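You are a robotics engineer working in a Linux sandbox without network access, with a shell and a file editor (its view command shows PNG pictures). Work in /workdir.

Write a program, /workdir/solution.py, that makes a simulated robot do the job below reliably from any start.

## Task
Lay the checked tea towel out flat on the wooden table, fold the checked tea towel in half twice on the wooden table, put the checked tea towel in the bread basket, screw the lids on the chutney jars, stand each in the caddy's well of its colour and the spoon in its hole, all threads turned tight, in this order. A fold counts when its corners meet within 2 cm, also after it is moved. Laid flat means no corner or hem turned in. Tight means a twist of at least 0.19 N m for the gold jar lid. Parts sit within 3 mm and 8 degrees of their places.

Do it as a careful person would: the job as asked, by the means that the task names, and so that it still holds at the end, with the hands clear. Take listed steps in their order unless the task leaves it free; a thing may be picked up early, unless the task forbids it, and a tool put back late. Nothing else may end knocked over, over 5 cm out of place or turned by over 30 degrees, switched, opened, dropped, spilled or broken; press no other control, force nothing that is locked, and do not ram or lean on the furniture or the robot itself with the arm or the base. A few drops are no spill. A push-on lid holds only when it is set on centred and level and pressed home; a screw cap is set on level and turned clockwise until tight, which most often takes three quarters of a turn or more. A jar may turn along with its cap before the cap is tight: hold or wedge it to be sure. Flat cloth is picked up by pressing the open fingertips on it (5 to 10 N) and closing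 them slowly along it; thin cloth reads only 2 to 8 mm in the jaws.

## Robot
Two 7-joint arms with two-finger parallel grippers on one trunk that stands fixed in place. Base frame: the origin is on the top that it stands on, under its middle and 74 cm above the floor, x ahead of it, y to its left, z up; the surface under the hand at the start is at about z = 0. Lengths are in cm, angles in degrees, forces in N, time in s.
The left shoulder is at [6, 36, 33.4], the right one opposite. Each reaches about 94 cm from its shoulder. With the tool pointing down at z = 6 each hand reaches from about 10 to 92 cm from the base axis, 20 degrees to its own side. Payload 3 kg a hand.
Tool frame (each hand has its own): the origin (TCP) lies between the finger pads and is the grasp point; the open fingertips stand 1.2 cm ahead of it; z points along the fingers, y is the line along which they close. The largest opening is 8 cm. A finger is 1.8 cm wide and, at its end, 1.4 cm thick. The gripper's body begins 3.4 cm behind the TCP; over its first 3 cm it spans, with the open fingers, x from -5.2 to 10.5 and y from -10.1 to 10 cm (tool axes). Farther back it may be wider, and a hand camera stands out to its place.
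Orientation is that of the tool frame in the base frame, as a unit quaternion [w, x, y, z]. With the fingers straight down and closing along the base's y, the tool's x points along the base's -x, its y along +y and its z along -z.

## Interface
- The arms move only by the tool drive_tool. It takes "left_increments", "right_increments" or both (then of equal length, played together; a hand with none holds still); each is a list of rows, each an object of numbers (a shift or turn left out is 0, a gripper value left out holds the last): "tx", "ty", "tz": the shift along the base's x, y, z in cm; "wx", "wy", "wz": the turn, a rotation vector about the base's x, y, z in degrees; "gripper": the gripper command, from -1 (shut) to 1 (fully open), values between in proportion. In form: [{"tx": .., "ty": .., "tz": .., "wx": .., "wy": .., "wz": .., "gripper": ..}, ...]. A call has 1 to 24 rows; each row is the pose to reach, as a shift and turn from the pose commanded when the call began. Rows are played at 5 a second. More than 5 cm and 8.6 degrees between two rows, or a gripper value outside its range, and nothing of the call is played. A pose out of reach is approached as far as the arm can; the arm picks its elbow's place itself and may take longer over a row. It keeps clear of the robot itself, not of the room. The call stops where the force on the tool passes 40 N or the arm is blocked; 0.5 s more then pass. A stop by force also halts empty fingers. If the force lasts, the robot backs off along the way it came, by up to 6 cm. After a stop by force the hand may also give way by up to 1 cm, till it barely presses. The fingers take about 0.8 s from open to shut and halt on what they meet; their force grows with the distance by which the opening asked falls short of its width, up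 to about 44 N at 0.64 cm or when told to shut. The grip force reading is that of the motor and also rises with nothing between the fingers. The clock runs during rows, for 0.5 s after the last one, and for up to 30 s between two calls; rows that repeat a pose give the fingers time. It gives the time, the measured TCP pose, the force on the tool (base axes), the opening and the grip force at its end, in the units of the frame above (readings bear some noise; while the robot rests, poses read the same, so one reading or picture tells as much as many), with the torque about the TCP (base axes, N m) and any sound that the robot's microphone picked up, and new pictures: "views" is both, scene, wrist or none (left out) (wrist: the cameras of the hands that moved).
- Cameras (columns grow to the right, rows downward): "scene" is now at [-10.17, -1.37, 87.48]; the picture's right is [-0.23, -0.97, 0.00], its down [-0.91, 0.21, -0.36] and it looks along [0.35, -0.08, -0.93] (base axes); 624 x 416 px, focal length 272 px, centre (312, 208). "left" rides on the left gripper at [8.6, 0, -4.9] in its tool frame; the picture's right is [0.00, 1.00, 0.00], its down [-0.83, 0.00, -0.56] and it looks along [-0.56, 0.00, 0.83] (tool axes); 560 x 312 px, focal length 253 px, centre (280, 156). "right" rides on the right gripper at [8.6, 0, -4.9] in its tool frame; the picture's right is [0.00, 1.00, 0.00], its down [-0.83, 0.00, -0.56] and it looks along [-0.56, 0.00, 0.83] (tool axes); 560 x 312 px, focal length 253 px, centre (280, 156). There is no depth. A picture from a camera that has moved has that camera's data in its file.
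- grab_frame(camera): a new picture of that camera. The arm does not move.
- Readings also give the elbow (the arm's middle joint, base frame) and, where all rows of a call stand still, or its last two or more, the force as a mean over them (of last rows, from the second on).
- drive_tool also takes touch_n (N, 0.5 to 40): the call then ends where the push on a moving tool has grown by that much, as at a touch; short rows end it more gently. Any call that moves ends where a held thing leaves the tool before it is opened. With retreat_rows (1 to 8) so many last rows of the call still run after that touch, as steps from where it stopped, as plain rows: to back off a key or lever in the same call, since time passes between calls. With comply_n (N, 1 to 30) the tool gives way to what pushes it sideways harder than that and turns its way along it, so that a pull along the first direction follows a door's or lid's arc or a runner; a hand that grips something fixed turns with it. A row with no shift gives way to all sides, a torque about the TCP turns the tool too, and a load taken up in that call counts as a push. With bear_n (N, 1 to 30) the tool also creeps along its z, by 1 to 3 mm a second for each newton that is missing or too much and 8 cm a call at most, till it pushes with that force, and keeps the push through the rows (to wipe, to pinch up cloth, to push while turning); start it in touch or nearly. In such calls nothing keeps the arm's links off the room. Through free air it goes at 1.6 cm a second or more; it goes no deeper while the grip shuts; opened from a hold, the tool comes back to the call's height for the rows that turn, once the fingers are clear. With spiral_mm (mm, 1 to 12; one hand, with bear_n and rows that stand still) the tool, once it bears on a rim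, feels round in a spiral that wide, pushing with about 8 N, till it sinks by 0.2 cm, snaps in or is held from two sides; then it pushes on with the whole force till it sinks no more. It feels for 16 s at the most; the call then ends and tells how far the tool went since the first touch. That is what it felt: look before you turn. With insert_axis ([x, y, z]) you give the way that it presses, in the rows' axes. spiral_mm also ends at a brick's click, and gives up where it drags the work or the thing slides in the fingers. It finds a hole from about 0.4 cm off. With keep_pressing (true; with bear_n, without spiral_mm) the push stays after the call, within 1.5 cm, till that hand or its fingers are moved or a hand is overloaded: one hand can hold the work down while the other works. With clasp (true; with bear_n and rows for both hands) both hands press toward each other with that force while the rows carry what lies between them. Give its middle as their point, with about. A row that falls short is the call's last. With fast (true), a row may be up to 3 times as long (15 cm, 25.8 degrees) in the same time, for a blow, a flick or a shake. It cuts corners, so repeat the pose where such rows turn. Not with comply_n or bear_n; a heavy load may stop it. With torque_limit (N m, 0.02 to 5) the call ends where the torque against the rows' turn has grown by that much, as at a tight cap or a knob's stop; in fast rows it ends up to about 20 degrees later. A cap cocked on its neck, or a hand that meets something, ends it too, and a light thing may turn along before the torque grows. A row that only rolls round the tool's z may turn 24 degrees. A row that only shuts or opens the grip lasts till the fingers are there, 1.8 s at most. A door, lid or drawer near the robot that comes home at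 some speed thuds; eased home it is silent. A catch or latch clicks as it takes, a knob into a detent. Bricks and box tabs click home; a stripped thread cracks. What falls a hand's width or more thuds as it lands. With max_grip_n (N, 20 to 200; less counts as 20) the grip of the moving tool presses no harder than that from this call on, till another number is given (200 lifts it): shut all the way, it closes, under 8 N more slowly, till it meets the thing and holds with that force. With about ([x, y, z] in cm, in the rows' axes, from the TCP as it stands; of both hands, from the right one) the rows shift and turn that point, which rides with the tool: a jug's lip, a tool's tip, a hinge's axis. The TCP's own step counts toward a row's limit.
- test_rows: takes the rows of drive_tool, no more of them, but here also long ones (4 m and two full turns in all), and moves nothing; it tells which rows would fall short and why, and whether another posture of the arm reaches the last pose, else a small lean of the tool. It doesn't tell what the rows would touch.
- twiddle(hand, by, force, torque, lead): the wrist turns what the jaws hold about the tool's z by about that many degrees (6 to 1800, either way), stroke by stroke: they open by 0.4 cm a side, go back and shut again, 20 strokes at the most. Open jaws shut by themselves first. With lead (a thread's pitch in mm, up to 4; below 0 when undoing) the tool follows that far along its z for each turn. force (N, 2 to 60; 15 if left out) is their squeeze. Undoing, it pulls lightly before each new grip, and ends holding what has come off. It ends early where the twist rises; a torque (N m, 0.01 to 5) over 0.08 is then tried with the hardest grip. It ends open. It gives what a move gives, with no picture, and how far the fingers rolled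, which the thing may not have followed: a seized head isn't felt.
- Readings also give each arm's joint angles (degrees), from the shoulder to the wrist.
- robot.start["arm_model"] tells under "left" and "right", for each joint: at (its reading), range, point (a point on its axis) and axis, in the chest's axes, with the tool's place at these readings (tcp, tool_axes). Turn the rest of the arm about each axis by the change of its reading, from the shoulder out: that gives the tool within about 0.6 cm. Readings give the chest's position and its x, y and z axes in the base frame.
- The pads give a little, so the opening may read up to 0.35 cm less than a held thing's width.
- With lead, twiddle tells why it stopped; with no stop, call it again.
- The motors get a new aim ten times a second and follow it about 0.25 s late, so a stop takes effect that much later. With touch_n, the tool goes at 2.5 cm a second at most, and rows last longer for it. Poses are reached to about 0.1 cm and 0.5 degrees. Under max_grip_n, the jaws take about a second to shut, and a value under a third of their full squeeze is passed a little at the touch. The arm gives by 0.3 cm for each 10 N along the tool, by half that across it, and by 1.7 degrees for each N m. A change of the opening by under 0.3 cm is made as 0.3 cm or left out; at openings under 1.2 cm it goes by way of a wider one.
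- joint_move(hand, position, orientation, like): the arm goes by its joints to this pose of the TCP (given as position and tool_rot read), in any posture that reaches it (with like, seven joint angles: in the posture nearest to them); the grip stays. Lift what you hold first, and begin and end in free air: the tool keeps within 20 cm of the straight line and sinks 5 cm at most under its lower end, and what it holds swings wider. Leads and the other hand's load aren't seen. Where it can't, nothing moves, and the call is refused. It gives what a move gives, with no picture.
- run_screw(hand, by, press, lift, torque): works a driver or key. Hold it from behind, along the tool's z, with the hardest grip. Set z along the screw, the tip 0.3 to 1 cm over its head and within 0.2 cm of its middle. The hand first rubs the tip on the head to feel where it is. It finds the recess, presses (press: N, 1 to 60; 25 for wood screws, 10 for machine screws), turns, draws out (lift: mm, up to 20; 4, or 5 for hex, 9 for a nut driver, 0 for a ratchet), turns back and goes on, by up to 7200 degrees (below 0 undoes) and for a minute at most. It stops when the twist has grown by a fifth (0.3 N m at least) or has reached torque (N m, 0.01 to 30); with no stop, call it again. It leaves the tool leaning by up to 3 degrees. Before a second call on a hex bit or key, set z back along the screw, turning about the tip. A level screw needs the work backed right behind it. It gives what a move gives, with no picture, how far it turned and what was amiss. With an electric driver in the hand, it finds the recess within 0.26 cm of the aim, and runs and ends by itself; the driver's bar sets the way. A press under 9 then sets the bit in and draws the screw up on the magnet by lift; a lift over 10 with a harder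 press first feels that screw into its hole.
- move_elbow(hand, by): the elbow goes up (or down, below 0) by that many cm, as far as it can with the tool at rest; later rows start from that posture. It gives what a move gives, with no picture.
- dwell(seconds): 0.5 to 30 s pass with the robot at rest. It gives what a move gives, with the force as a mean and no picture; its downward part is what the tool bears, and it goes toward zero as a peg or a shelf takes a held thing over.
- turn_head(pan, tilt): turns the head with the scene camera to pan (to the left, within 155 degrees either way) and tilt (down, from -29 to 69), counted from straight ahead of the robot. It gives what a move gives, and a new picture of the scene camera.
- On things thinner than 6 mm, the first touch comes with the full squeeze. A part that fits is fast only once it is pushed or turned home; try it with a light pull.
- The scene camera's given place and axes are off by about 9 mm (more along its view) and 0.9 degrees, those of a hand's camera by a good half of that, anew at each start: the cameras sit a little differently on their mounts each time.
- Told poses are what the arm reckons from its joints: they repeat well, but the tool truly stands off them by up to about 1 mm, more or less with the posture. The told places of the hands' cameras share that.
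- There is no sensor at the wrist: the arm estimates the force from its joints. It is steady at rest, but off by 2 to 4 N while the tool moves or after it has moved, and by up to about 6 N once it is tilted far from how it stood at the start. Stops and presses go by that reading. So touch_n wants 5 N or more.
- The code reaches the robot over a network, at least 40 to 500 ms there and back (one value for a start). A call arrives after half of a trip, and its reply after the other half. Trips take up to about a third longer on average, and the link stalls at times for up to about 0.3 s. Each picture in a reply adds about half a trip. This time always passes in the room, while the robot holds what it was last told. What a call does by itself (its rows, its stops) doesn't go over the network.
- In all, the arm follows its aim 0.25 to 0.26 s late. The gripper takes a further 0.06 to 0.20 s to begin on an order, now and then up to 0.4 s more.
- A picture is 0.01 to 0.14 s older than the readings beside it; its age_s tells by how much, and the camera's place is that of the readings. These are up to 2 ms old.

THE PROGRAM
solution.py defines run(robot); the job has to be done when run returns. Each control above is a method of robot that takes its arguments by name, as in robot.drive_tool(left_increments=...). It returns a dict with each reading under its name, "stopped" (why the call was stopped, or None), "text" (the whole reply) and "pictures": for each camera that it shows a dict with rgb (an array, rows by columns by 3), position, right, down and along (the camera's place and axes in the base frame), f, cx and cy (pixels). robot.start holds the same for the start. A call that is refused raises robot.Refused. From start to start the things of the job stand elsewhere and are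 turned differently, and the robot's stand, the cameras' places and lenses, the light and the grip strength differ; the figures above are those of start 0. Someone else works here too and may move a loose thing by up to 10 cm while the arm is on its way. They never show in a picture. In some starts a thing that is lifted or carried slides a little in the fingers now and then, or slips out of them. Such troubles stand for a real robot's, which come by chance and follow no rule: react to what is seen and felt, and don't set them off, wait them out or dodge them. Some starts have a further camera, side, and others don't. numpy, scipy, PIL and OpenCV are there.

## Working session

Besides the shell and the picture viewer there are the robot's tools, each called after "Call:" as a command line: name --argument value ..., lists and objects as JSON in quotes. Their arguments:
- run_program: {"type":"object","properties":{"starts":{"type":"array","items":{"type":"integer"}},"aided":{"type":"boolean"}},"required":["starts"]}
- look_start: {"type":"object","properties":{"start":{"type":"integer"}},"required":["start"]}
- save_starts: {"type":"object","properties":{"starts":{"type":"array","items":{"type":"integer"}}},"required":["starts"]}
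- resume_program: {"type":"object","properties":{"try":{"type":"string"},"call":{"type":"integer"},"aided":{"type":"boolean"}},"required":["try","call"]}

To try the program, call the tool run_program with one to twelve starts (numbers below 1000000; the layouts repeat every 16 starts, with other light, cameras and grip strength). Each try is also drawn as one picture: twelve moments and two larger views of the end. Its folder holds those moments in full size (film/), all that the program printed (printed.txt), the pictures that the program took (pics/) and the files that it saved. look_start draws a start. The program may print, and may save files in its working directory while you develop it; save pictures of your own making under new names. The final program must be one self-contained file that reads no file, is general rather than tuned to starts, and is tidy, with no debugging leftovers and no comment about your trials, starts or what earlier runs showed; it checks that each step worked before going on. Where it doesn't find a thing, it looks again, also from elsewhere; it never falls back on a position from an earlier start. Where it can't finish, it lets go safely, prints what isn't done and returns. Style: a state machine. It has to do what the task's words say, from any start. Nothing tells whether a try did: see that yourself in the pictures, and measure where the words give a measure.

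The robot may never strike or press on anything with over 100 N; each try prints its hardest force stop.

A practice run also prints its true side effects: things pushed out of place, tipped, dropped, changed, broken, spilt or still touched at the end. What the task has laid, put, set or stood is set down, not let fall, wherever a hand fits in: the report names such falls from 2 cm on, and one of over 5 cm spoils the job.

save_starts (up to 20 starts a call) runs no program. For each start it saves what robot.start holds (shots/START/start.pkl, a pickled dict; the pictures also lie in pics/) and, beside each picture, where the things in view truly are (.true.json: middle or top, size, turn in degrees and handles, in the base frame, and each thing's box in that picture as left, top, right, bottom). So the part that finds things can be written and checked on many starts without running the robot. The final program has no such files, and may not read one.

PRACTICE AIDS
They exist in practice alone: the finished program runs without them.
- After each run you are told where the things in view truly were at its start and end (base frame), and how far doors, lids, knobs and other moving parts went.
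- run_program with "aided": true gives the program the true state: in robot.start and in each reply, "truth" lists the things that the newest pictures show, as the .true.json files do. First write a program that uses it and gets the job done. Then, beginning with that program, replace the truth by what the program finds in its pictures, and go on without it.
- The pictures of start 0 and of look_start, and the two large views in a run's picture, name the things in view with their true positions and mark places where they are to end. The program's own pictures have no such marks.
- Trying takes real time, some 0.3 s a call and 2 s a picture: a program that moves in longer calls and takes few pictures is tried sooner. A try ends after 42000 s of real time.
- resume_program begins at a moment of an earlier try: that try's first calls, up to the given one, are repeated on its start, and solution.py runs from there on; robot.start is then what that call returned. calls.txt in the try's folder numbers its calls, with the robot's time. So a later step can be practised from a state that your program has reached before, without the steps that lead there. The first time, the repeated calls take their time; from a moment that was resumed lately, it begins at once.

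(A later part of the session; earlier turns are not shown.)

View /workdir/runs/002_start1/pics/000_scene.png

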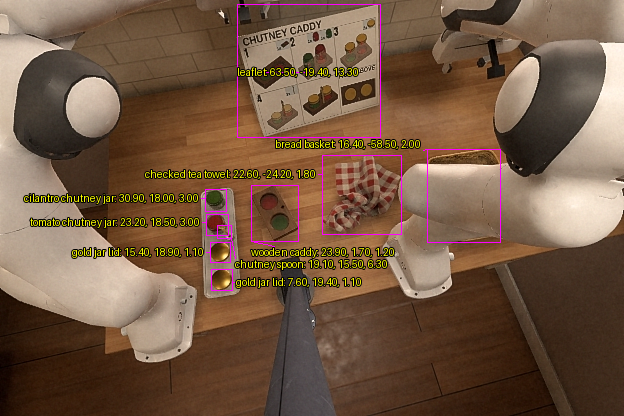

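```bash
cd /workdir; cat > summ.py <<'E'
import json,glob,pickle
import numpy as np, cv2
for s in range(16):
    d=json.load(open(f'shots/{s}/pics/000_scene.true.json'))
    st=pickle.load(open(f'shots/{s}/start.pkl','rb'))
    print('==',s, st['left_position'], st['right_position'], st['head pan, tilt'], st['chest position'], {c:(p['f'],p.get('dist')) for c,p in st['pictures'].items()})
    for t in d['things']:
        print('   ',{k:v for k,v in t.items() if k not in('box','tilt','foot_top_z')})
ims=[pickle.load(open(f'shots/{s}/start.pkl','rb'))['pictures']['scene']['rgb'] for s in range(16)]
print([i.shape for i in ims])
for k in range(4):
    g=np.vstack([np.hstack(ims[4*k:4*k+2]),np.hstack(ims[4*k+2:4*k+4])])
    cv2.imwrite(f'pics/grid{k}.png',g[...,::-1])
E
python3 summ.py
```

```text
== 0 [57.15, -4.31, 31.3] [38.83, -54.85, 25.78] [-13.2, 69.2] [-0.01, -0.0, 33.4] {'scene': (272.1, None), 'right': (253.4, None), 'left': (253.4, None)}
    {'name': 'checked tea towel', 'centre': [22.6, -24.2, 1.8], 'corners': [[16.7, -30.6, 1.6], [27.2, -39.4, 1.0], [36.9, -20.6, 0.1], [18.7, -11.8, 0.1]], 'top_z': 6.3, 'own_corners': [[19.6, -16.6, 0.1], [14.1, -22.2, 2.0], [29.0, -35.4, 0.3], [36.9, -20.6, 0.1]], 'lies_open': 0.31}
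    {'name': 'wooden table', 'top': [36.9, -26.2, 0.0], 'size': [153.4, 82.0], 'yaw': -90.0}
    {'name': 'wooden caddy', 'centre': [22.1, 2.3, 1.2], 'size': [8.0, 15.6, 2.4], 'yaw': -101.0}
    {'name': 'cilantro chutney jar', 'centre': [30.8, 18.6, 3.0], 'size': [5.2, 5.2, 5.2], 'yaw': -85.0}
    {'name': 'tomato chutney jar', 'centre': [23.0, 18.0, 3.0], 'size': [5.2, 5.2, 5.2], 'yaw': -85.0}
    {'name': 'chutney spoon', 'centre': [19.4, 14.4, 6.3], 'size': [2.1, 0.8, 11.9], 'yaw': -85.0}
    {'name': 'gold jar lid', 'centre': [15.2, 17.3, 1.1], 'size': [5.4, 5.4, 1.4], 'yaw': -85.0}
    {'name': 'gold jar lid', 'centre': [7.4, 16.6, 1.1], 'size': [5.4, 5.4, 1.4], 'yaw': -85.0}
    {'name': 'bread basket', 'centre': [20.7, -56.4, 2.0], 'size': [23.0, 28.0, 4.0], 'yaw': -77.0}
    {'name': 'leaflet', 'centre': [64.6, -24.0, 13.3], 'size': [42.0, 19.3, 26.5], 'yaw': -90.0}
== 1 [62.87, -1.21, 35.0] [41.54, -52.7, 29.76] [-13.5, 69.0] [-0.01, 0.03, 33.39] {'scene': (309.3, None), 'right': (253.4, None), 'left': (253.4, None)}
    {'name': 'checked tea towel', 'centre': [22.6, -24.2, 1.8], 'corners': [[16.7, -30.6, 1.6], [27.2, -39.4, 1.0], [36.9, -20.6, 0.1], [18.7, -11.8, 0.1]], 'top_z': 6.3, 'own_corners': [[19.6, -16.6, 0.1], [14.1, -22.2, 2.0], [29.0, -35.4, 0.3], [36.9, -20.6, 0.1]], 'lies_open': 0.31}
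    {'name': 'wooden table', 'top': [36.9, -26.2, 0.0], 'size': [153.4, 82.0], 'yaw': -90.0}
    {'name': 'wooden caddy', 'centre': [23.9, 1.7, 1.2], 'size': [8.0, 15.6, 2.4], 'yaw': -74.0}
    {'name': 'cilantro chutney jar', 'centre': [30.9, 18.0, 3.0], 'size': [5.2, 5.2, 5.2], 'yaw': -93.0}
    {'name': 'tomato chutney jar', 'centre': [23.2, 18.5, 3.0], 'size': [5.2, 5.2, 5.2], 'yaw': -93.0}
    {'name': 'chutney spoon', 'centre': [19.1, 15.5, 6.3], 'size': [2.1, 0.8, 11.9], 'yaw': -93.0}
    {'name': 'gold jar lid', 'centre': [15.4, 18.9, 1.1], 'size': [5.4, 5.4, 1.4], 'yaw': -93.0}
    {'name': 'gold jar lid', 'centre': [7.6, 19.4, 1.1], 'size': [5.4, 5.4, 1.4], 'yaw': -93.0}
    {'name': 'leaflet', 'centre': [63.5, -19.4, 13.3], 'size': [42.0, 19.3, 26.5], 'yaw': -84.0}
    {'name': 'bread basket', 'centre': [16.4, -58.5, 2.0], 'size': [23.0, 28.0, 4.0], 'yaw': -92.0}
== 2 [55.11, -9.61, 31.75] [34.82, -44.23, 28.52] [-9.9, 68.1] [0.0, -0.01, 33.39] {'scene': (234.1, None), 'right': (253.4, None), 'left': (253.4, None), 'side': (284.5, array([-0.0497,  0.0212,  0.0004, -0.0005,  0.    ]))}
    {'name': 'checked tea towel', 'centre': [22.6, -24.2, 1.8], 'corners': [[16.7, -30.6, 1.6], [27.2, -39.4, 1.0], [36.9, -20.6, 0.1], [18.7, -11.8, 0.1]], 'top_z': 6.3, 'own_corners': [[19.6, -16.6, 0.1], [14.1, -22.2, 2.0], [29.0, -35.4, 0.3], [36.9, -20.6, 0.1]], 'lies_open': 0.31}
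    {'name': 'wooden table', 'top': [36.9, -26.2, 0.0], 'size': [153.4, 82.0], 'yaw': -90.0}
    {'name': 'bread basket', 'top': [21.6, -57.0, 0.5], 'size': [20.2, 25.2], 'yaw': -86.0}
    {'name': 'wooden caddy', 'centre': [20.5, 4.9, 1.2], 'size': [8.0, 15.6, 2.4], 'yaw': -80.0}
    {'name': 'cilantro chutney jar', 'centre': [31.1, 20.7, 3.0], 'size': [5.2, 5.2, 5.2], 'yaw': -82.0}
    {'name': 'tomato chutney jar', 'centre': [23.4, 19.6, 3.0], 'size': [5.2, 5.2, 5.2], 'yaw': -82.0}
    {'name': 'chutney spoon', 'centre': [19.9, 15.9, 6.3], 'size': [2.1, 0.8, 11.9], 'yaw': -82.0}
    {'name': 'gold jar lid', 'centre': [15.6, 18.5, 1.1], 'size': [5.4, 5.4, 1.4], 'yaw': -82.0}
    {'name': 'gold jar lid', 'centre': [7.9, 17.4, 1.1], 'size': [5.4, 5.4, 1.4], 'yaw': -82.0}
    {'name': 'leaflet', 'centre': [62.4, -21.5, 13.3], 'size': [42.0, 19.3, 26.5], 'yaw': -91.0}
    {'name': 'bread basket', 'centre': [21.6, -57.0, 2.0], 'size': [23.0, 28.0, 4.0], 'yaw': -86.0}
== 3 [51.78, -1.94, 27.07] [33.89, -41.95, 34.75] [-12.7, 65.3] [-0.02, 0.0, 33.39] {'scene': (296.1, None), 'right': (253.4, None), 'left': (253.4, None)}
    {'name': 'checked tea towel', 'centre': [22.6, -24.2, 1.8], 'corners': [[16.7, -30.6, 1.6], [27.2, -39.4, 1.0], [36.9, -20.6, 0.1], [18.7, -11.8, 0.1]], 'top_z': 6.3, 'own_corners': [[19.6, -16.6, 0.1], [14.1, -22.2, 2.0], [29.0, -35.4, 0.3], [36.9, -20.6, 0.1]], 'lies_open': 0.31}
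    {'name': 'wooden table', 'top': [36.9, -26.2, 0.0], 'size': [153.4, 82.0], 'yaw': -90.0}
    {'name': 'wooden caddy', 'centre': [20.5, 2.7, 1.2], 'size': [8.0, 15.6, 2.4], 'yaw': -87.0}
    {'name': 'cilantro chutney jar', 'centre': [31.0, 18.0, 3.0], 'size': [5.2, 5.2, 5.2], 'yaw': -86.0}
    {'name': 'tomato chutney jar', 'centre': [23.2, 17.5, 3.0], 'size': [5.2, 5.2, 5.2], 'yaw': -86.0}
    {'name': 'chutney spoon', 'centre': [19.5, 14.1, 6.3], 'size': [2.1, 0.8, 11.9], 'yaw': -86.0}
    {'name': 'gold jar lid', 'centre': [15.4, 17.0, 1.1], 'size': [5.4, 5.4, 1.4], 'yaw': -86.0}
    {'name': 'gold jar lid', 'centre': [7.7, 16.5, 1.1], 'size': [5.4, 5.4, 1.4], 'yaw': -86.0}
    {'name': 'leaflet', 'centre': [65.6, -25.3, 13.3], 'size': [42.0, 19.3, 26.5], 'yaw': -88.0}
    {'name': 'bread basket', 'centre': [21.6, -57.3, 2.0], 'size': [23.0, 28.0, 4.0], 'yaw': -91.0}
== 4 [57.44, -6.66, 33.42] [39.62, -50.41, 33.58] [-12.1, 67.0] [-0.0, -0.01, 33.4] {'scene': (258.2, None), 'right': (253.4, None), 'left': (253.4, None), 'side': (565.5, array([-0.0497,  0.0212,  0.0004, -0.0005,  0.    ]))}
    {'name': 'checked tea towel', 'centre': [22.6, -24.2, 1.8], 'corners': [[16.7, -30.6, 1.6], [27.2, -39.4, 1.0], [36.9, -20.6, 0.1], [18.7, -11.8, 0.1]], 'top_z': 6.3, 'own_corners': [[19.6, -16.6, 0.1], [14.1, -22.2, 2.0], [29.0, -35.4, 0.3], [36.9, -20.6, 0.1]], 'lies_open': 0.31}
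    {'name': 'wooden table', 'top': [36.9, -26.2, 0.0], 'size': [153.4, 82.0], 'yaw': -90.0}
    {'name': 'bread basket', 'top': [20.5, -56.4, 0.5], 'size': [20.2, 25.2], 'yaw': -84.0}
    {'name': 'wooden caddy', 'centre': [23.6, 2.9, 1.2], 'size': [8.0, 15.6, 2.4], 'yaw': -89.0}
    {'name': 'cilantro chutney jar', 'centre': [30.8, 17.1, 3.0], 'size': [5.2, 5.2, 5.2], 'yaw': -97.0}
    {'name': 'tomato chutney jar', 'centre': [23.0, 18.1, 3.0], 'size': [5.2, 5.2, 5.2], 'yaw': -97.0}
    {'name': 'chutney spoon', 'centre': [18.8, 15.4, 6.3], 'size': [2.1, 0.8, 11.9], 'yaw': -97.0}
    {'name': 'gold jar lid', 'centre': [15.3, 19.1, 1.1], 'size': [5.4, 5.4, 1.4], 'yaw': -97.0}
    {'name': 'gold jar lid', 'centre': [7.6, 20.1, 1.1], 'size': [5.4, 5.4, 1.4], 'yaw': -97.0}
    {'name': 'leaflet', 'centre': [64.7, -18.5, 13.3], 'size': [42.0, 19.3, 26.5], 'yaw': -90.0}
    {'name': 'bread basket', 'centre': [20.5, -56.4, 2.0], 'size': [23.0, 28.0, 4.0], 'yaw': -84.0}
== 5 [59.44, -10.19, 26.85] [35.25, -50.27, 34.83] [-13.5, 68.8] [0.0, -0.01, 33.4] {'scene': (243.8, None), 'right': (253.4, None), 'left': (253.4, None)}
    {'name': 'checked tea towel', 'centre': [22.6, -24.2, 1.8], 'corners': [[16.7, -30.6, 1.6], [27.2, -39.4, 1.0], [36.9, -20.6, 0.1], [18.7, -11.8, 0.1]], 'top_z': 6.3, 'own_corners': [[19.6, -16.6, 0.1], [14.1, -22.2, 2.0], [29.0, -35.4, 0.3], [36.9, -20.6, 0.1]], 'lies_open': 0.31}
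    {'name': 'wooden table', 'top': [36.9, -26.2, 0.0], 'size': [153.4, 82.0], 'yaw': -90.0}
    {'name': 'wooden caddy', 'centre': [19.7, 2.0, 1.2], 'size': [8.0, 15.6, 2.4], 'yaw': -118.0}
    {'name': 'cilantro chutney jar', 'centre': [31.1, 17.5, 3.0], 'size': [5.2, 5.2, 5.2], 'yaw': -90.0}
    {'name': 'tomato chutney jar', 'centre': [23.3, 17.5, 3.0], 'size': [5.2, 5.2, 5.2], 'yaw': -90.0}
    {'name': 'chutney spoon', 'centre': [19.4, 14.3, 6.3], 'size': [2.1, 0.8, 11.9], 'yaw': -90.0}
    {'name': 'gold jar lid', 'centre': [15.5, 17.5, 1.1], 'size': [5.4, 5.4, 1.4], 'yaw': -90.0}
    {'name': 'gold jar lid', 'centre': [7.7, 17.5, 1.1], 'size': [5.4, 5.4, 1.4], 'yaw': -90.0}
    {'name': 'leaflet', 'centre': [63.0, -19.5, 13.3], 'size': [42.0, 19.3, 26.5], 'yaw': -85.0}
    {'name': 'bread basket', 'centre': [17.9, -57.8, 2.0], 'size': [23.0, 28.0, 4.0], 'yaw': -83.0}
== 6 [58.53, -1.26, 25.66] [43.79, -50.94, 33.67] [-10.5, 68.2] [0.0, 0.01, 33.38] {'scene': (267.6, None), 'right': (253.4, None), 'left': (253.4, None), 'side': (350.4, array([-0.0497,  0.0212,  0.0004, -0.0005,  0.    ]))}
    {'name': 'checked tea towel', 'centre': [22.6, -24.2, 1.8], 'corners': [[16.7, -30.6, 1.6], [27.2, -39.4, 1.0], [36.9, -20.6, 0.1], [18.7, -11.8, 0.1]], 'top_z': 6.3, 'own_corners': [[19.6, -16.6, 0.1], [14.1, -22.2, 2.0], [29.0, -35.4, 0.3], [36.9, -20.6, 0.1]], 'lies_open': 0.31}
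    {'name': 'wooden table', 'top': [36.9, -26.2, 0.0], 'size': [153.4, 82.0], 'yaw': -90.0}
    {'name': 'bread basket', 'top': [22.2, -57.5, 0.5], 'size': [20.2, 25.2], 'yaw': -87.0}
    {'name': 'wooden caddy', 'centre': [20.6, 4.2, 1.2], 'size': [8.0, 15.6, 2.4], 'yaw': -80.0}
    {'name': 'cilantro chutney jar', 'centre': [31.3, 18.7, 3.0], 'size': [5.2, 5.2, 5.2], 'yaw': -92.0}
    {'name': 'tomato chutney jar', 'centre': [23.5, 18.9, 3.0], 'size': [5.2, 5.2, 5.2], 'yaw': -92.0}
    {'name': 'chutney spoon', 'centre': [19.5, 15.8, 6.3], 'size': [2.1, 0.8, 11.9], 'yaw': -92.0}
    {'name': 'gold jar lid', 'centre': [15.7, 19.1, 1.1], 'size': [5.4, 5.4, 1.4], 'yaw': -92.0}
    {'name': 'gold jar lid', 'centre': [7.9, 19.3, 1.1], 'size': [5.4, 5.4, 1.4], 'yaw': -92.0}
    {'name': 'leaflet', 'centre': [63.0, -21.8, 13.3], 'size': [42.0, 19.3, 26.5], 'yaw': -87.0}
    {'name': 'bread basket', 'centre': [22.2, -57.5, 2.0], 'size': [23.0, 28.0, 4.0], 'yaw': -87.0}
== 7 [60.0, -4.79, 32.57] [38.43, -55.23, 25.67] [-13.4, 69.4] [0.0, -0.0, 33.38] {'scene': (268.5, None), 'right': (253.4, None), 'left': (253.4, None), 'side': (344.3, array([-0.0497,  0.0212,  0.0004, -0.0005,  0.    ]))}
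    {'name': 'checked tea towel', 'centre': [22.6, -24.2, 1.8], 'corners': [[16.7, -30.6, 1.6], [27.2, -39.4, 1.0], [36.9, -20.6, 0.1], [18.7, -11.8, 0.1]], 'top_z': 6.3, 'own_corners': [[19.6, -16.6, 0.1], [14.1, -22.2, 2.0], [29.0, -35.4, 0.3], [36.9, -20.6, 0.1]], 'lies_open': 0.31}
    {'name': 'wooden table', 'top': [36.9, -26.2, 0.0], 'size': [153.4, 82.0], 'yaw': -90.0}
    {'name': 'bread basket', 'top': [18.5, -58.3, 0.5], 'size': [20.2, 25.2], 'yaw': -86.0}
    {'name': 'wooden caddy', 'centre': [18.1, 4.0, 1.2], 'size': [8.0, 15.6, 2.4], 'yaw': -104.0}
    {'name': 'cilantro chutney jar', 'centre': [30.9, 20.2, 3.0], 'size': [5.2, 5.2, 5.2], 'yaw': -84.0}
    {'name': 'tomato chutney jar', 'centre': [23.2, 19.4, 3.0], 'size': [5.2, 5.2, 5.2], 'yaw': -84.0}
    {'name': 'chutney spoon', 'centre': [19.6, 15.8, 6.3], 'size': [2.1, 0.8, 11.9], 'yaw': -84.0}
    {'name': 'gold jar lid', 'centre': [15.4, 18.5, 1.1], 'size': [5.4, 5.4, 1.4], 'yaw': -84.0}
    {'name': 'gold jar lid', 'centre': [7.7, 17.6, 1.1], 'size': [5.4, 5.4, 1.4], 'yaw': -84.0}
    {'name': 'leaflet', 'centre': [64.2, -19.4, 13.3], 'size': [42.0, 19.3, 26.5], 'yaw': -94.0}
    {'name': 'bread basket', 'centre': [18.5, -58.3, 2.0], 'size': [23.0, 28.0, 4.0], 'yaw': -86.0}
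== 8 [63.22, -1.5, 33.46] [43.54, -48.34, 34.28] [-9.2, 67.7] [-0.0, -0.0, 33.39] {'scene': (254.5, None), 'right': (253.4, None), 'left': (253.4, None), 'side': (565.5, array([-0.0497,  0.0212,  0.0004, -0.0005,  0.    ]))}
    {'name': 'checked tea towel', 'centre': [22.6, -24.2, 1.8], 'corners': [[16.7, -30.6, 1.6], [27.2, -39.4, 1.0], [36.9, -20.6, 0.1], [18.7, -11.8, 0.1]], 'top_z': 6.3, 'own_corners': [[19.6, -16.6, 0.1], [14.1, -22.2, 2.0], [29.0, -35.4, 0.3], [36.9, -20.6, 0.1]], 'lies_open': 0.31}
    {'name': 'wooden table', 'top': [36.9, -26.2, 0.0], 'size': [153.4, 82.0], 'yaw': -90.0}
    {'name': 'bread basket', 'top': [20.0, -59.3, 0.5], 'size': [20.2, 25.2], 'yaw': -90.0}
    {'name': 'wooden caddy', 'centre': [23.3, 1.8, 1.2], 'size': [8.0, 15.6, 2.4], 'yaw': -78.0}
    {'name': 'cilantro chutney jar', 'centre': [31.3, 21.7, 3.0], 'size': [5.2, 5.2, 5.2], 'yaw': -84.0}
    {'name': 'tomato chutney jar', 'centre': [23.5, 20.9, 3.0], 'size': [5.2, 5.2, 5.2], 'yaw': -84.0}
    {'name': 'chutney spoon', 'centre': [19.9, 17.3, 6.3], 'size': [2.1, 0.8, 11.9], 'yaw': -84.0}
    {'name': 'gold jar lid', 'centre': [15.7, 20.1, 1.1], 'size': [5.4, 5.4, 1.4], 'yaw': -84.0}
    {'name': 'gold jar lid', 'centre': [8.0, 19.3, 1.1], 'size': [5.4, 5.4, 1.4], 'yaw': -84.0}
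    {'name': 'leaflet', 'centre': [65.6, -23.4, 13.3], 'size': [42.0, 19.3, 26.5], 'yaw': -94.0}
    {'name': 'bread basket', 'centre': [20.0, -59.3, 2.0], 'size': [23.0, 28.0, 4.0], 'yaw': -90.0}
== 9 [59.13, -11.47, 27.53] [42.18, -51.18, 35.19] [-11.6, 68.8] [-0.0, 0.01, 33.4] {'scene': (279.6, None), 'right': (253.4, None), 'left': (253.4, None)}
    {'name': 'checked tea towel', 'centre': [22.6, -24.2, 1.8], 'corners': [[16.7, -30.6, 1.6], [27.2, -39.4, 1.0], [36.9, -20.6, 0.1], [18.7, -11.8, 0.1]], 'top_z': 6.3, 'own_corners': [[19.6, -16.6, 0.1], [14.1, -22.2, 2.0], [29.0, -35.4, 0.3], [36.9, -20.6, 0.1]], 'lies_open': 0.31}
    {'name': 'wooden table', 'top': [36.9, -26.2, 0.0], 'size': [153.4, 82.0], 'yaw': -90.0}
    {'name': 'wooden caddy', 'centre': [20.8, 2.0, 1.2], 'size': [8.0, 15.6, 2.4], 'yaw': -101.0}
    {'name': 'cilantro chutney jar', 'centre': [31.1, 17.5, 3.0], 'size': [5.2, 5.2, 5.2], 'yaw': -90.0}
    {'name': 'tomato chutney jar', 'centre': [23.3, 17.5, 3.0], 'size': [5.2, 5.2, 5.2], 'yaw': -90.0}
    {'name': 'chutney spoon', 'centre': [19.4, 14.3, 6.3], 'size': [2.1, 0.8, 11.9], 'yaw': -90.0}
    {'name': 'gold jar lid', 'centre': [15.5, 17.5, 1.1], 'size': [5.4, 5.4, 1.4], 'yaw': -90.0}
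    {'name': 'gold jar lid', 'centre': [7.7, 17.5, 1.1], 'size': [5.4, 5.4, 1.4], 'yaw': -90.0}
    {'name': 'leaflet', 'centre': [63.1, -25.7, 13.3], 'size': [42.0, 19.3, 26.5], 'yaw': -81.0}
    {'name': 'bread basket', 'centre': [21.0, -57.7, 2.0], 'size': [23.0, 28.0, 4.0], 'yaw': -86.0}
== 10 [59.93, -1.86, 26.87] [41.59, -55.47, 32.98] [-11.0, 68.7] [0.0, -0.0, 33.41] {'scene': (284.6, None), 'right': (253.4, None), 'left': (253.4, None)}
    {'name': 'checked tea towel', 'centre': [22.6, -24.2, 1.8], 'corners': [[16.7, -30.6, 1.6], [27.2, -39.4, 1.0], [36.9, -20.6, 0.1], [18.7, -11.8, 0.1]], 'top_z': 6.3, 'own_corners': [[19.6, -16.6, 0.1], [14.1, -22.2, 2.0], [29.0, -35.4, 0.3], [36.9, -20.6, 0.1]], 'lies_open': 0.31}
    {'name': 'wooden table', 'top': [36.9, -26.2, 0.0], 'size': [153.4, 82.0], 'yaw': -90.0}
    {'name': 'wooden caddy', 'centre': [24.1, 3.7, 1.2], 'size': [8.0, 15.6, 2.4], 'yaw': -100.0}
    {'name': 'cilantro chutney jar', 'centre': [31.3, 16.7, 3.0], 'size': [5.2, 5.2, 5.2], 'yaw': -95.0}
    {'name': 'tomato chutney jar', 'centre': [23.5, 17.3, 3.0], 'size': [5.2, 5.2, 5.2], 'yaw': -95.0}
    {'name': 'chutney spoon', 'centre': [19.3, 14.5, 6.3], 'size': [2.1, 0.8, 11.9], 'yaw': -95.0}
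    {'name': 'gold jar lid', 'centre': [15.7, 18.0, 1.1], 'size': [5.4, 5.4, 1.4], 'yaw': -95.0}
    {'name': 'gold jar lid', 'centre': [8.0, 18.6, 1.1], 'size': [5.4, 5.4, 1.4], 'yaw': -95.0}
    {'name': 'leaflet', 'centre': [66.2, -22.7, 13.3], 'size': [42.0, 19.3, 26.5], 'yaw': -88.0}
    {'name': 'bread basket', 'centre': [21.6, -58.2, 2.0], 'size': [23.0, 28.0, 4.0], 'yaw': -94.0}
== 11 [55.21, -9.21, 30.63] [45.09, -48.46, 32.06] [-9.5, 67.9] [-0.0, 0.01, 33.42] {'scene': (263.4, None), 'right': (253.4, None), 'left': (253.4, None)}
    {'name': 'checked tea towel', 'centre': [22.6, -24.2, 1.8], 'corners': [[16.7, -30.6, 1.6], [27.2, -39.4, 1.0], [36.9, -20.6, 0.1], [18.7, -11.8, 0.1]], 'top_z': 6.3, 'own_corners': [[19.6, -16.6, 0.1], [14.1, -22.2, 2.0], [29.0, -35.4, 0.3], [36.9, -20.6, 0.1]], 'lies_open': 0.31}
    {'name': 'wooden table', 'top': [36.9, -26.2, 0.0], 'size': [153.4, 82.0], 'yaw': -90.0}
    {'name': 'wooden caddy', 'centre': [23.4, 5.2, 1.2], 'size': [8.0, 15.6, 2.4], 'yaw': -102.0}
    {'name': 'cilantro chutney jar', 'centre': [31.3, 18.0, 3.0], 'size': [5.2, 5.2, 5.2], 'yaw': -89.0}
    {'name': 'tomato chutney jar', 'centre': [23.5, 18.0, 3.0], 'size': [5.2, 5.2, 5.2], 'yaw': -89.0}
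    {'name': 'chutney spoon', 'centre': [19.6, 14.7, 6.3], 'size': [2.1, 0.8, 11.9], 'yaw': -89.0}
    {'name': 'gold jar lid', 'centre': [15.7, 17.9, 1.1], 'size': [5.4, 5.4, 1.4], 'yaw': -89.0}
    {'name': 'gold jar lid', 'centre': [7.9, 17.8, 1.1], 'size': [5.4, 5.4, 1.4], 'yaw': -89.0}
    {'name': 'leaflet', 'centre': [65.8, -23.5, 13.3], 'size': [42.0, 19.3, 26.5], 'yaw': -91.0}
    {'name': 'bread basket', 'centre': [20.9, -57.5, 2.0], 'size': [23.0, 28.0, 4.0], 'yaw': -90.0}
== 12 [48.28, -4.76, 25.57] [44.14, -52.39, 33.04] [-13.2, 69.3] [0.01, -0.0, 33.42] {'scene': (273.2, None), 'right': (253.4, None), 'left': (253.4, None)}
    {'name': 'checked tea towel', 'centre': [22.6, -24.2, 1.8], 'corners': [[16.7, -30.6, 1.6], [27.2, -39.4, 1.0], [36.9, -20.6, 0.1], [18.7, -11.8, 0.1]], 'top_z': 6.3, 'own_corners': [[19.6, -16.6, 0.1], [14.1, -22.2, 2.0], [29.0, -35.4, 0.3], [36.9, -20.6, 0.1]], 'lies_open': 0.31}
    {'name': 'wooden table', 'top': [36.9, -26.2, 0.0], 'size': [153.4, 82.0], 'yaw': -90.0}
    {'name': 'wooden caddy', 'centre': [22.7, 3.1, 1.2], 'size': [8.0, 15.6, 2.4], 'yaw': -76.0}
    {'name': 'cilantro chutney jar', 'centre': [31.1, 17.5, 3.0], 'size': [5.2, 5.2, 5.2], 'yaw': -90.0}
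    {'name': 'tomato chutney jar', 'centre': [23.3, 17.5, 3.0], 'size': [5.2, 5.2, 5.2], 'yaw': -90.0}
    {'name': 'chutney spoon', 'centre': [19.4, 14.3, 6.3], 'size': [2.1, 0.8, 11.9], 'yaw': -90.0}
    {'name': 'gold jar lid', 'centre': [15.5, 17.5, 1.1], 'size': [5.4, 5.4, 1.4], 'yaw': -90.0}
    {'name': 'gold jar lid', 'centre': [7.7, 17.5, 1.1], 'size': [5.4, 5.4, 1.4], 'yaw': -90.0}
    {'name': 'leaflet', 'centre': [65.8, -21.2, 13.3], 'size': [42.0, 19.3, 26.5], 'yaw': -92.0}
    {'name': 'bread basket', 'centre': [22.8, -56.3, 2.0], 'size': [23.0, 28.0, 4.0], 'yaw': -83.0}
    {'name': 'narrow dish', 'centre': [19.4, 17.5, 1.3], 'size': [9.5, 32.0, 2.6], 'yaw': -90.0}
== 13 [55.18, -9.46, 29.26] [41.69, -52.6, 26.26] [-11.1, 68.6] [-0.01, -0.01, 33.39] {'scene': (281.6, None), 'right': (253.4, None), 'left': (253.4, None), 'side': (337.2, array([-0.0497,  0.0212,  0.0004, -0.0005,  0.    ]))}
    {'name': 'checked tea towel', 'centre': [22.6, -24.2, 1.8], 'corners': [[16.7, -30.6, 1.6], [27.2, -39.4, 1.0], [36.9, -20.6, 0.1], [18.7, -11.8, 0.1]], 'top_z': 6.3, 'own_corners': [[19.6, -16.6, 0.1], [14.1, -22.2, 2.0], [29.0, -35.4, 0.3], [36.9, -20.6, 0.1]], 'lies_open': 0.31}
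    {'name': 'wooden table', 'top': [36.9, -26.2, 0.0], 'size': [153.4, 82.0], 'yaw': -90.0}
    {'name': 'bread basket', 'top': [20.9, -58.8, 0.5], 'size': [20.2, 25.2], 'yaw': -92.0}
    {'name': 'wooden caddy', 'centre': [21.2, 2.3, 1.2], 'size': [8.0, 15.6, 2.4], 'yaw': -99.0}
    {'name': 'cilantro chutney jar', 'centre': [30.9, 23.8, 3.0], 'size': [5.2, 5.2, 5.2], 'yaw': -78.0}
    {'name': 'tomato chutney jar', 'centre': [23.3, 22.2, 3.0], 'size': [5.2, 5.2, 5.2], 'yaw': -78.0}
    {'name': 'chutney spoon', 'centre': [20.2, 18.2, 6.3], 'size': [2.1, 0.8, 11.9], 'yaw': -78.0}
    {'name': 'gold jar lid', 'centre': [15.7, 20.6, 1.1], 'size': [5.4, 5.4, 1.4], 'yaw': -78.0}
    {'name': 'gold jar lid', 'centre': [8.0, 18.9, 1.1], 'size': [5.4, 5.4, 1.4], 'yaw': -78.0}
    {'name': 'leaflet', 'centre': [62.4, -24.8, 13.3], 'size': [42.0, 19.3, 26.5], 'yaw': -96.0}
    {'name': 'bread basket', 'centre': [20.9, -58.8, 2.0], 'size': [23.0, 28.0, 4.0], 'yaw': -92.0}
== 14 [54.31, -10.66, 32.61] [44.58, -52.29, 28.89] [-12.3, 69.3] [-0.0, -0.01, 33.4] {'scene': (298.2, None), 'right': (253.4, None), 'left': (253.4, None)}
    {'name': 'checked tea towel', 'centre': [22.6, -24.2, 1.8], 'corners': [[16.7, -30.6, 1.6], [27.2, -39.4, 1.0], [36.9, -20.6, 0.1], [18.7, -11.8, 0.1]], 'top_z': 6.3, 'own_corners': [[19.6, -16.6, 0.1], [14.1, -22.2, 2.0], [29.0, -35.4, 0.3], [36.9, -20.6, 0.1]], 'lies_open': 0.31}
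    {'name': 'wooden table', 'top': [36.9, -26.2, 0.0], 'size': [153.4, 82.0], 'yaw': -90.0}
    {'name': 'wooden caddy', 'centre': [21.1, 2.8, 1.2], 'size': [8.0, 15.6, 2.4], 'yaw': -120.0}
    {'name': 'cilantro chutney jar', 'centre': [31.3, 21.0, 3.0], 'size': [5.2, 5.2, 5.2], 'yaw': -84.0}
    {'name': 'tomato chutney jar', 'centre': [23.6, 20.3, 3.0], 'size': [5.2, 5.2, 5.2], 'yaw': -84.0}
    {'name': 'chutney spoon', 'centre': [20.0, 16.7, 6.3], 'size': [2.1, 0.8, 11.9], 'yaw': -84.0}
    {'name': 'gold jar lid', 'centre': [15.8, 19.5, 1.1], 'size': [5.4, 5.4, 1.4], 'yaw': -84.0}
    {'name': 'gold jar lid', 'centre': [8.0, 18.7, 1.1], 'size': [5.4, 5.4, 1.4], 'yaw': -84.0}
    {'name': 'leaflet', 'centre': [65.0, -21.6, 13.3], 'size': [42.0, 19.3, 26.5], 'yaw': -87.0}
    {'name': 'bread basket', 'centre': [19.6, -56.9, 2.0], 'size': [23.0, 28.0, 4.0], 'yaw': -84.0}
== 15 [60.63, -8.53, 24.56] [38.76, -52.05, 28.71] [-11.9, 68.0] [-0.0, 0.0, 33.4] {'scene': (294.1, None), 'right': (253.4, None), 'left': (253.4, None)}
    {'name': 'checked tea towel', 'centre': [22.6, -24.2, 1.8], 'corners': [[16.7, -30.6, 1.6], [27.2, -39.4, 1.0], [36.9, -20.6, 0.1], [18.7, -11.8, 0.1]], 'top_z': 6.3, 'own_corners': [[19.6, -16.6, 0.1], [14.1, -22.2, 2.0], [29.0, -35.4, 0.3], [36.9, -20.6, 0.1]], 'lies_open': 0.31}
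    {'name': 'wooden table', 'top': [36.9, -26.2, 0.0], 'size': [153.4, 82.0], 'yaw': -90.0}
    {'name': 'wooden caddy', 'centre': [20.0, 4.3, 1.2], 'size': [8.0, 15.6, 2.4], 'yaw': -101.0}
    {'name': 'cilantro chutney jar', 'centre': [31.1, 17.5, 3.0], 'size': [5.2, 5.2, 5.2], 'yaw': -90.0}
    {'name': 'tomato chutney jar', 'centre': [23.3, 17.5, 3.0], 'size': [5.2, 5.2, 5.2], 'yaw': -90.0}
    {'name': 'chutney spoon', 'centre': [19.4, 14.3, 6.3], 'size': [2.1, 0.8, 11.9], 'yaw': -90.0}
    {'name': 'gold jar lid', 'centre': [15.5, 17.5, 1.1], 'size': [5.4, 5.4, 1.4], 'yaw': -90.0}
    {'name': 'gold jar lid', 'centre': [7.7, 17.5, 1.1], 'size': [5.4, 5.4, 1.4], 'yaw': -90.0}
    {'name': 'leaflet', 'centre': [63.1, -20.4, 13.3], 'size': [42.0, 19.3, 26.5], 'yaw': -88.0}
    {'name': 'bread basket', 'centre': [20.7, -57.3, 2.0], 'size': [23.0, 28.0, 4.0], 'yaw': -81.0}
[(416, 624, 3), (416, 624, 3), (416, 624, 3), (416, 624, 3), (416, 624, 3), (416, 624, 3), (416, 624, 3), (416, 624, 3), (416, 624, 3), (416, 624, 3), (416, 624, 3), (416, 624, 3), (416, 624, 3), (416, 624, 3), (416, 624, 3), (416, 624, 3)]
```

View /workdir/pics/grid0.png

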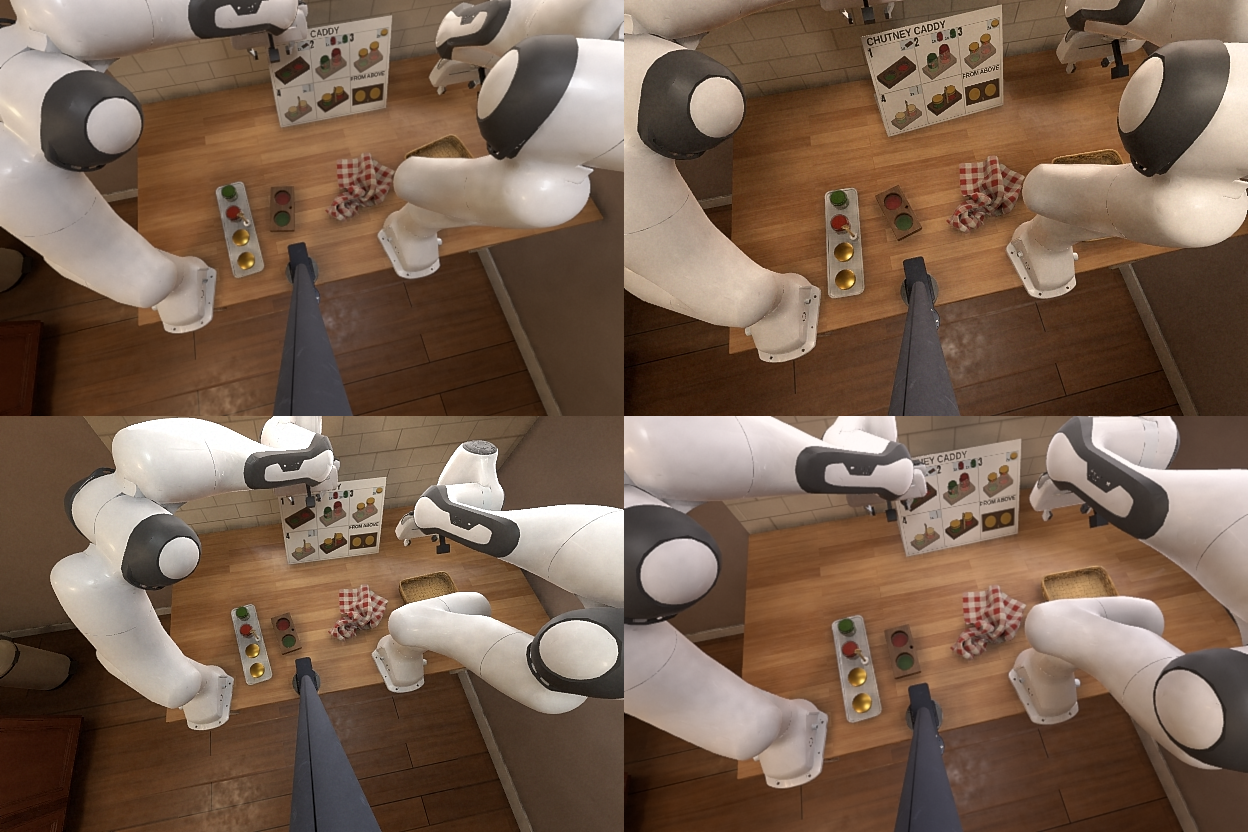

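View /workdir/pics/grid1.png

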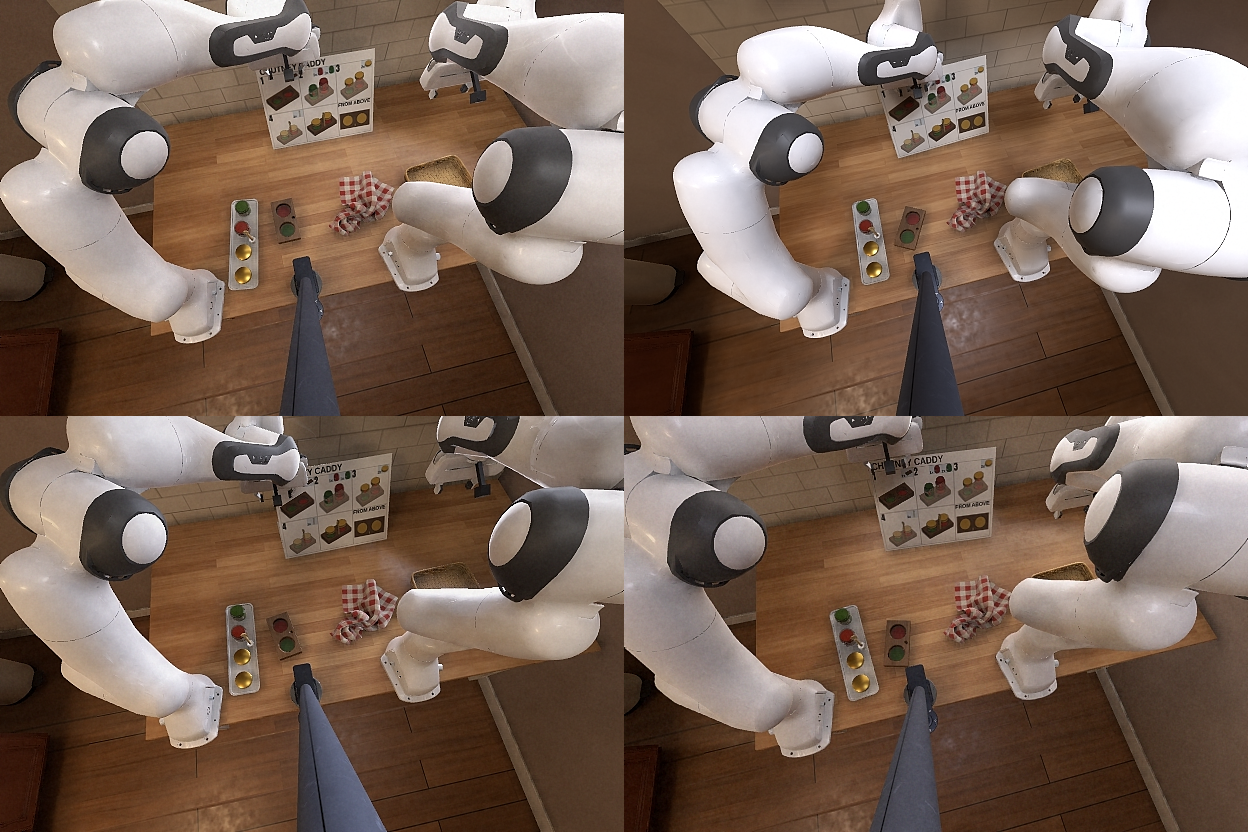

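View /workdir/pics/grid3.png

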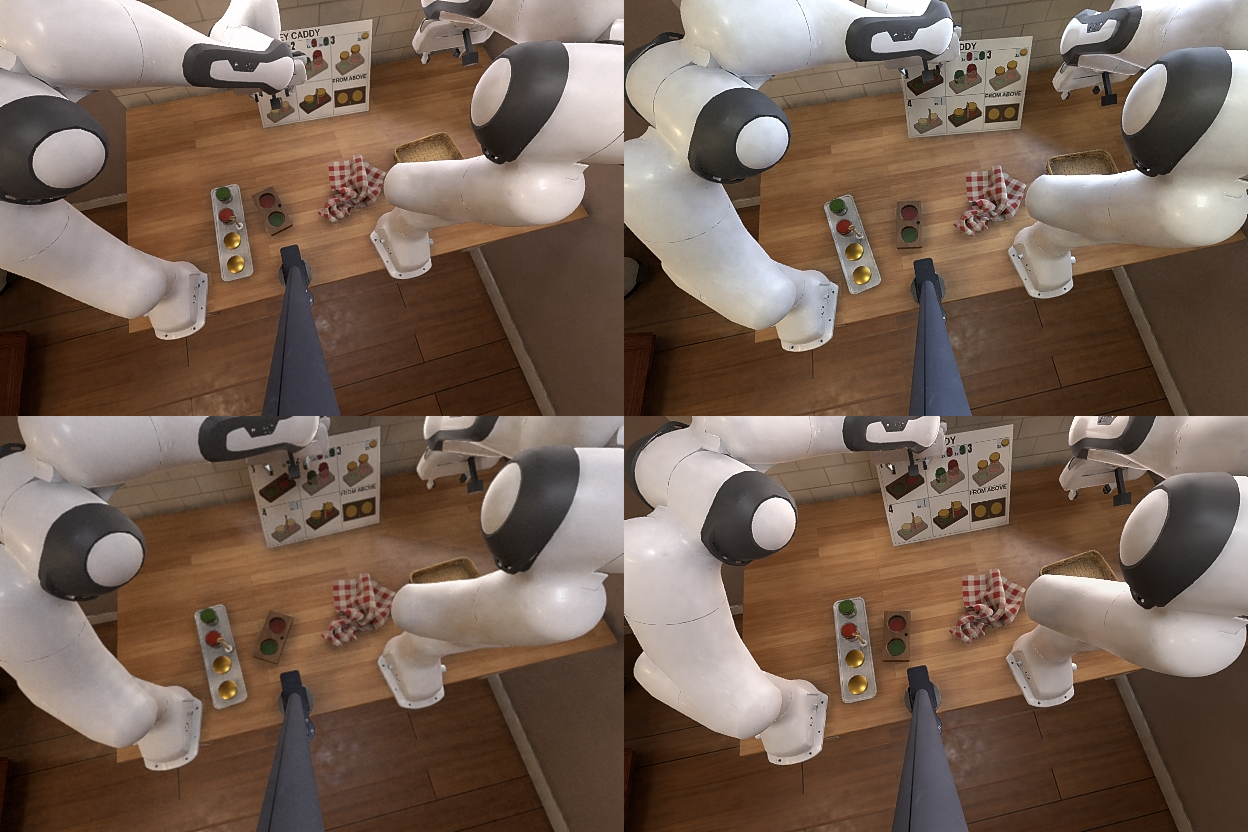

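View /workdir/shots/4/pics/000_side.png

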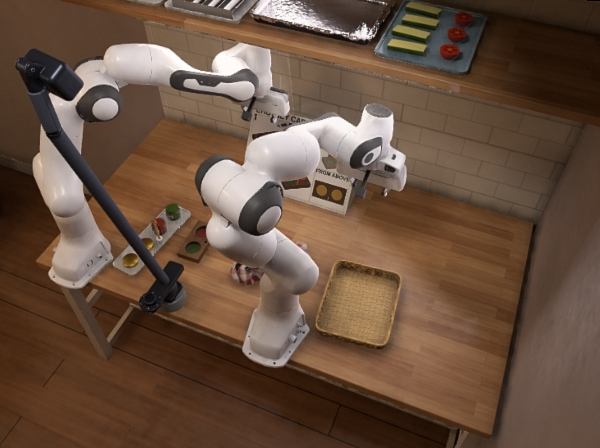

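```bash
mkdir -p /workdir/dev && cd /workdir && cat > dev/lib0.py <<'E'
import math, time, json, pickle
import numpy as np, cv2
from scipy.spatial.transform import Rotation as Rot, Slerp

def down(yaw=0.0, lean=0.0, roll=0.0):
    """Tool pointing down; yaw about z; lean>0 tips the fingers toward the yaw direction."""
    return (Rot.from_euler('z', yaw, degrees=True) * Rot.from_euler('y', -lean, degrees=True) * Rot.from_euler('x', roll, degrees=True)
            * Rot.from_quat([0, 1, 0, 0]))

class Bot:
    def __init__(s, robot):
        s.r = robot; s.last = robot.start; s.n = 0
    def pose(s, h):
        q = s.last[h + '_tool_rot']
        return np.array(s.last[h + '_position'], float), Rot.from_quat([q[1], q[2], q[3], q[0]])
    def call(s, name, **kw):
        out = getattr(s.r, name)(**kw)
        if 'left_position' in out: s.last = out
        return out
    def rows(s, h, p, R, n, grip=None):
        p0, R0 = s.pose(h)
        rv = (R * R0.inv()).as_rotvec(degrees=True)
        out = []
        for i in range(1, n + 1):
            t = i / n
            d = (np.array(p) - p0) * t; w = rv * t
            row = dict(tx=d[0], ty=d[1], tz=d[2], wx=w[0], wy=w[1], wz=w[2])
            row = {k: float(v) for k, v in row.items()}
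            if grip is not None: row['gripper'] = grip
            out.append(row)
        return out
    def go(s, left=None, right=None, step=4.5, turn=8.0, grip=None, **kw):
        T = {h: t for h, t in (('left', left), ('right', right)) if t is not None}
        while True:
            n = 1
            for h, (p, R) in T.items():
                p0, R0 = s.pose(h)
                n = max(n, math.ceil(np.linalg.norm(np.array(p) - p0) / step), math.ceil(math.degrees((R * R0.inv()).magnitude()) / turn))
            args = {h + '_increments': s.rows(h, p, R, n, grip)[:24] for h, (p, R) in T.items()}
            k = dict(kw)
            if n > 24: k.pop('views', None)
            out = s.call('drive_tool', **args, **k)
            if n <= 24 or out['stopped']: break
        if out['stopped']: print('STOP', out['stopped'])
        return out
    def grip(s, h, g, n=3, **kw):
        return s.call('drive_tool', **{h + '_increments': [dict(gripper=g)] * n}, **kw)
    def show(s, tag=''):
        L = s.last
        print(tag, 't', L['time_s'], *[f"| {h[0]} {L[h+'_position']} F{L[h+'_ft_force']} T{L[h+'_torque']} w{L[h+'_width']} g{L[h+'_gripper_force']} q{L[h+'_joint angles']}" for h in ('left', 'right')])
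    def pic(s, cam):
        return s.r.grab_frame(camera=cam)
E
cat > dev/t1.py <<'E'
def run(robot):
    b = Bot(robot)
    t0=time.time()
    print(robot.start.keys())
    o=b.go(left=([50,10,35],down(0)), right=([45,-45,35],down(0)))
    b.show()
    print(o['text'])
    print({k:v for k,v in o.items() if k not in ('text','pictures')})
    o=b.go(left=([28,18,25],down(0,-30)), right=([30,-24,25],down(0,-30)), views='both'); b.show()
    print(o['text']); print(o.get('truth'))
    o=b.go(left=([25,3,18],down(0,-30)), right=([40,-22,25],down(0,20)), views='wrist'); b.show()
    o=b.go(left=([15,17,20],down(0,0)), right=([20,-22,18],down(0,0)), views='both'); b.show()
    r=robot.test_rows(right_increments=[dict(tx=-3,tz=-15),dict(tx=-6,ty=-5,tz=-17)])
    print(r)
    o=b.pic('scene'); print({k:v for k,v in o.items() if k not in ('pictures',)})
    print('real', time.time()-t0)
E
cat dev/lib0.py dev/t1.py > solution.py
```

```text
(no output)
```

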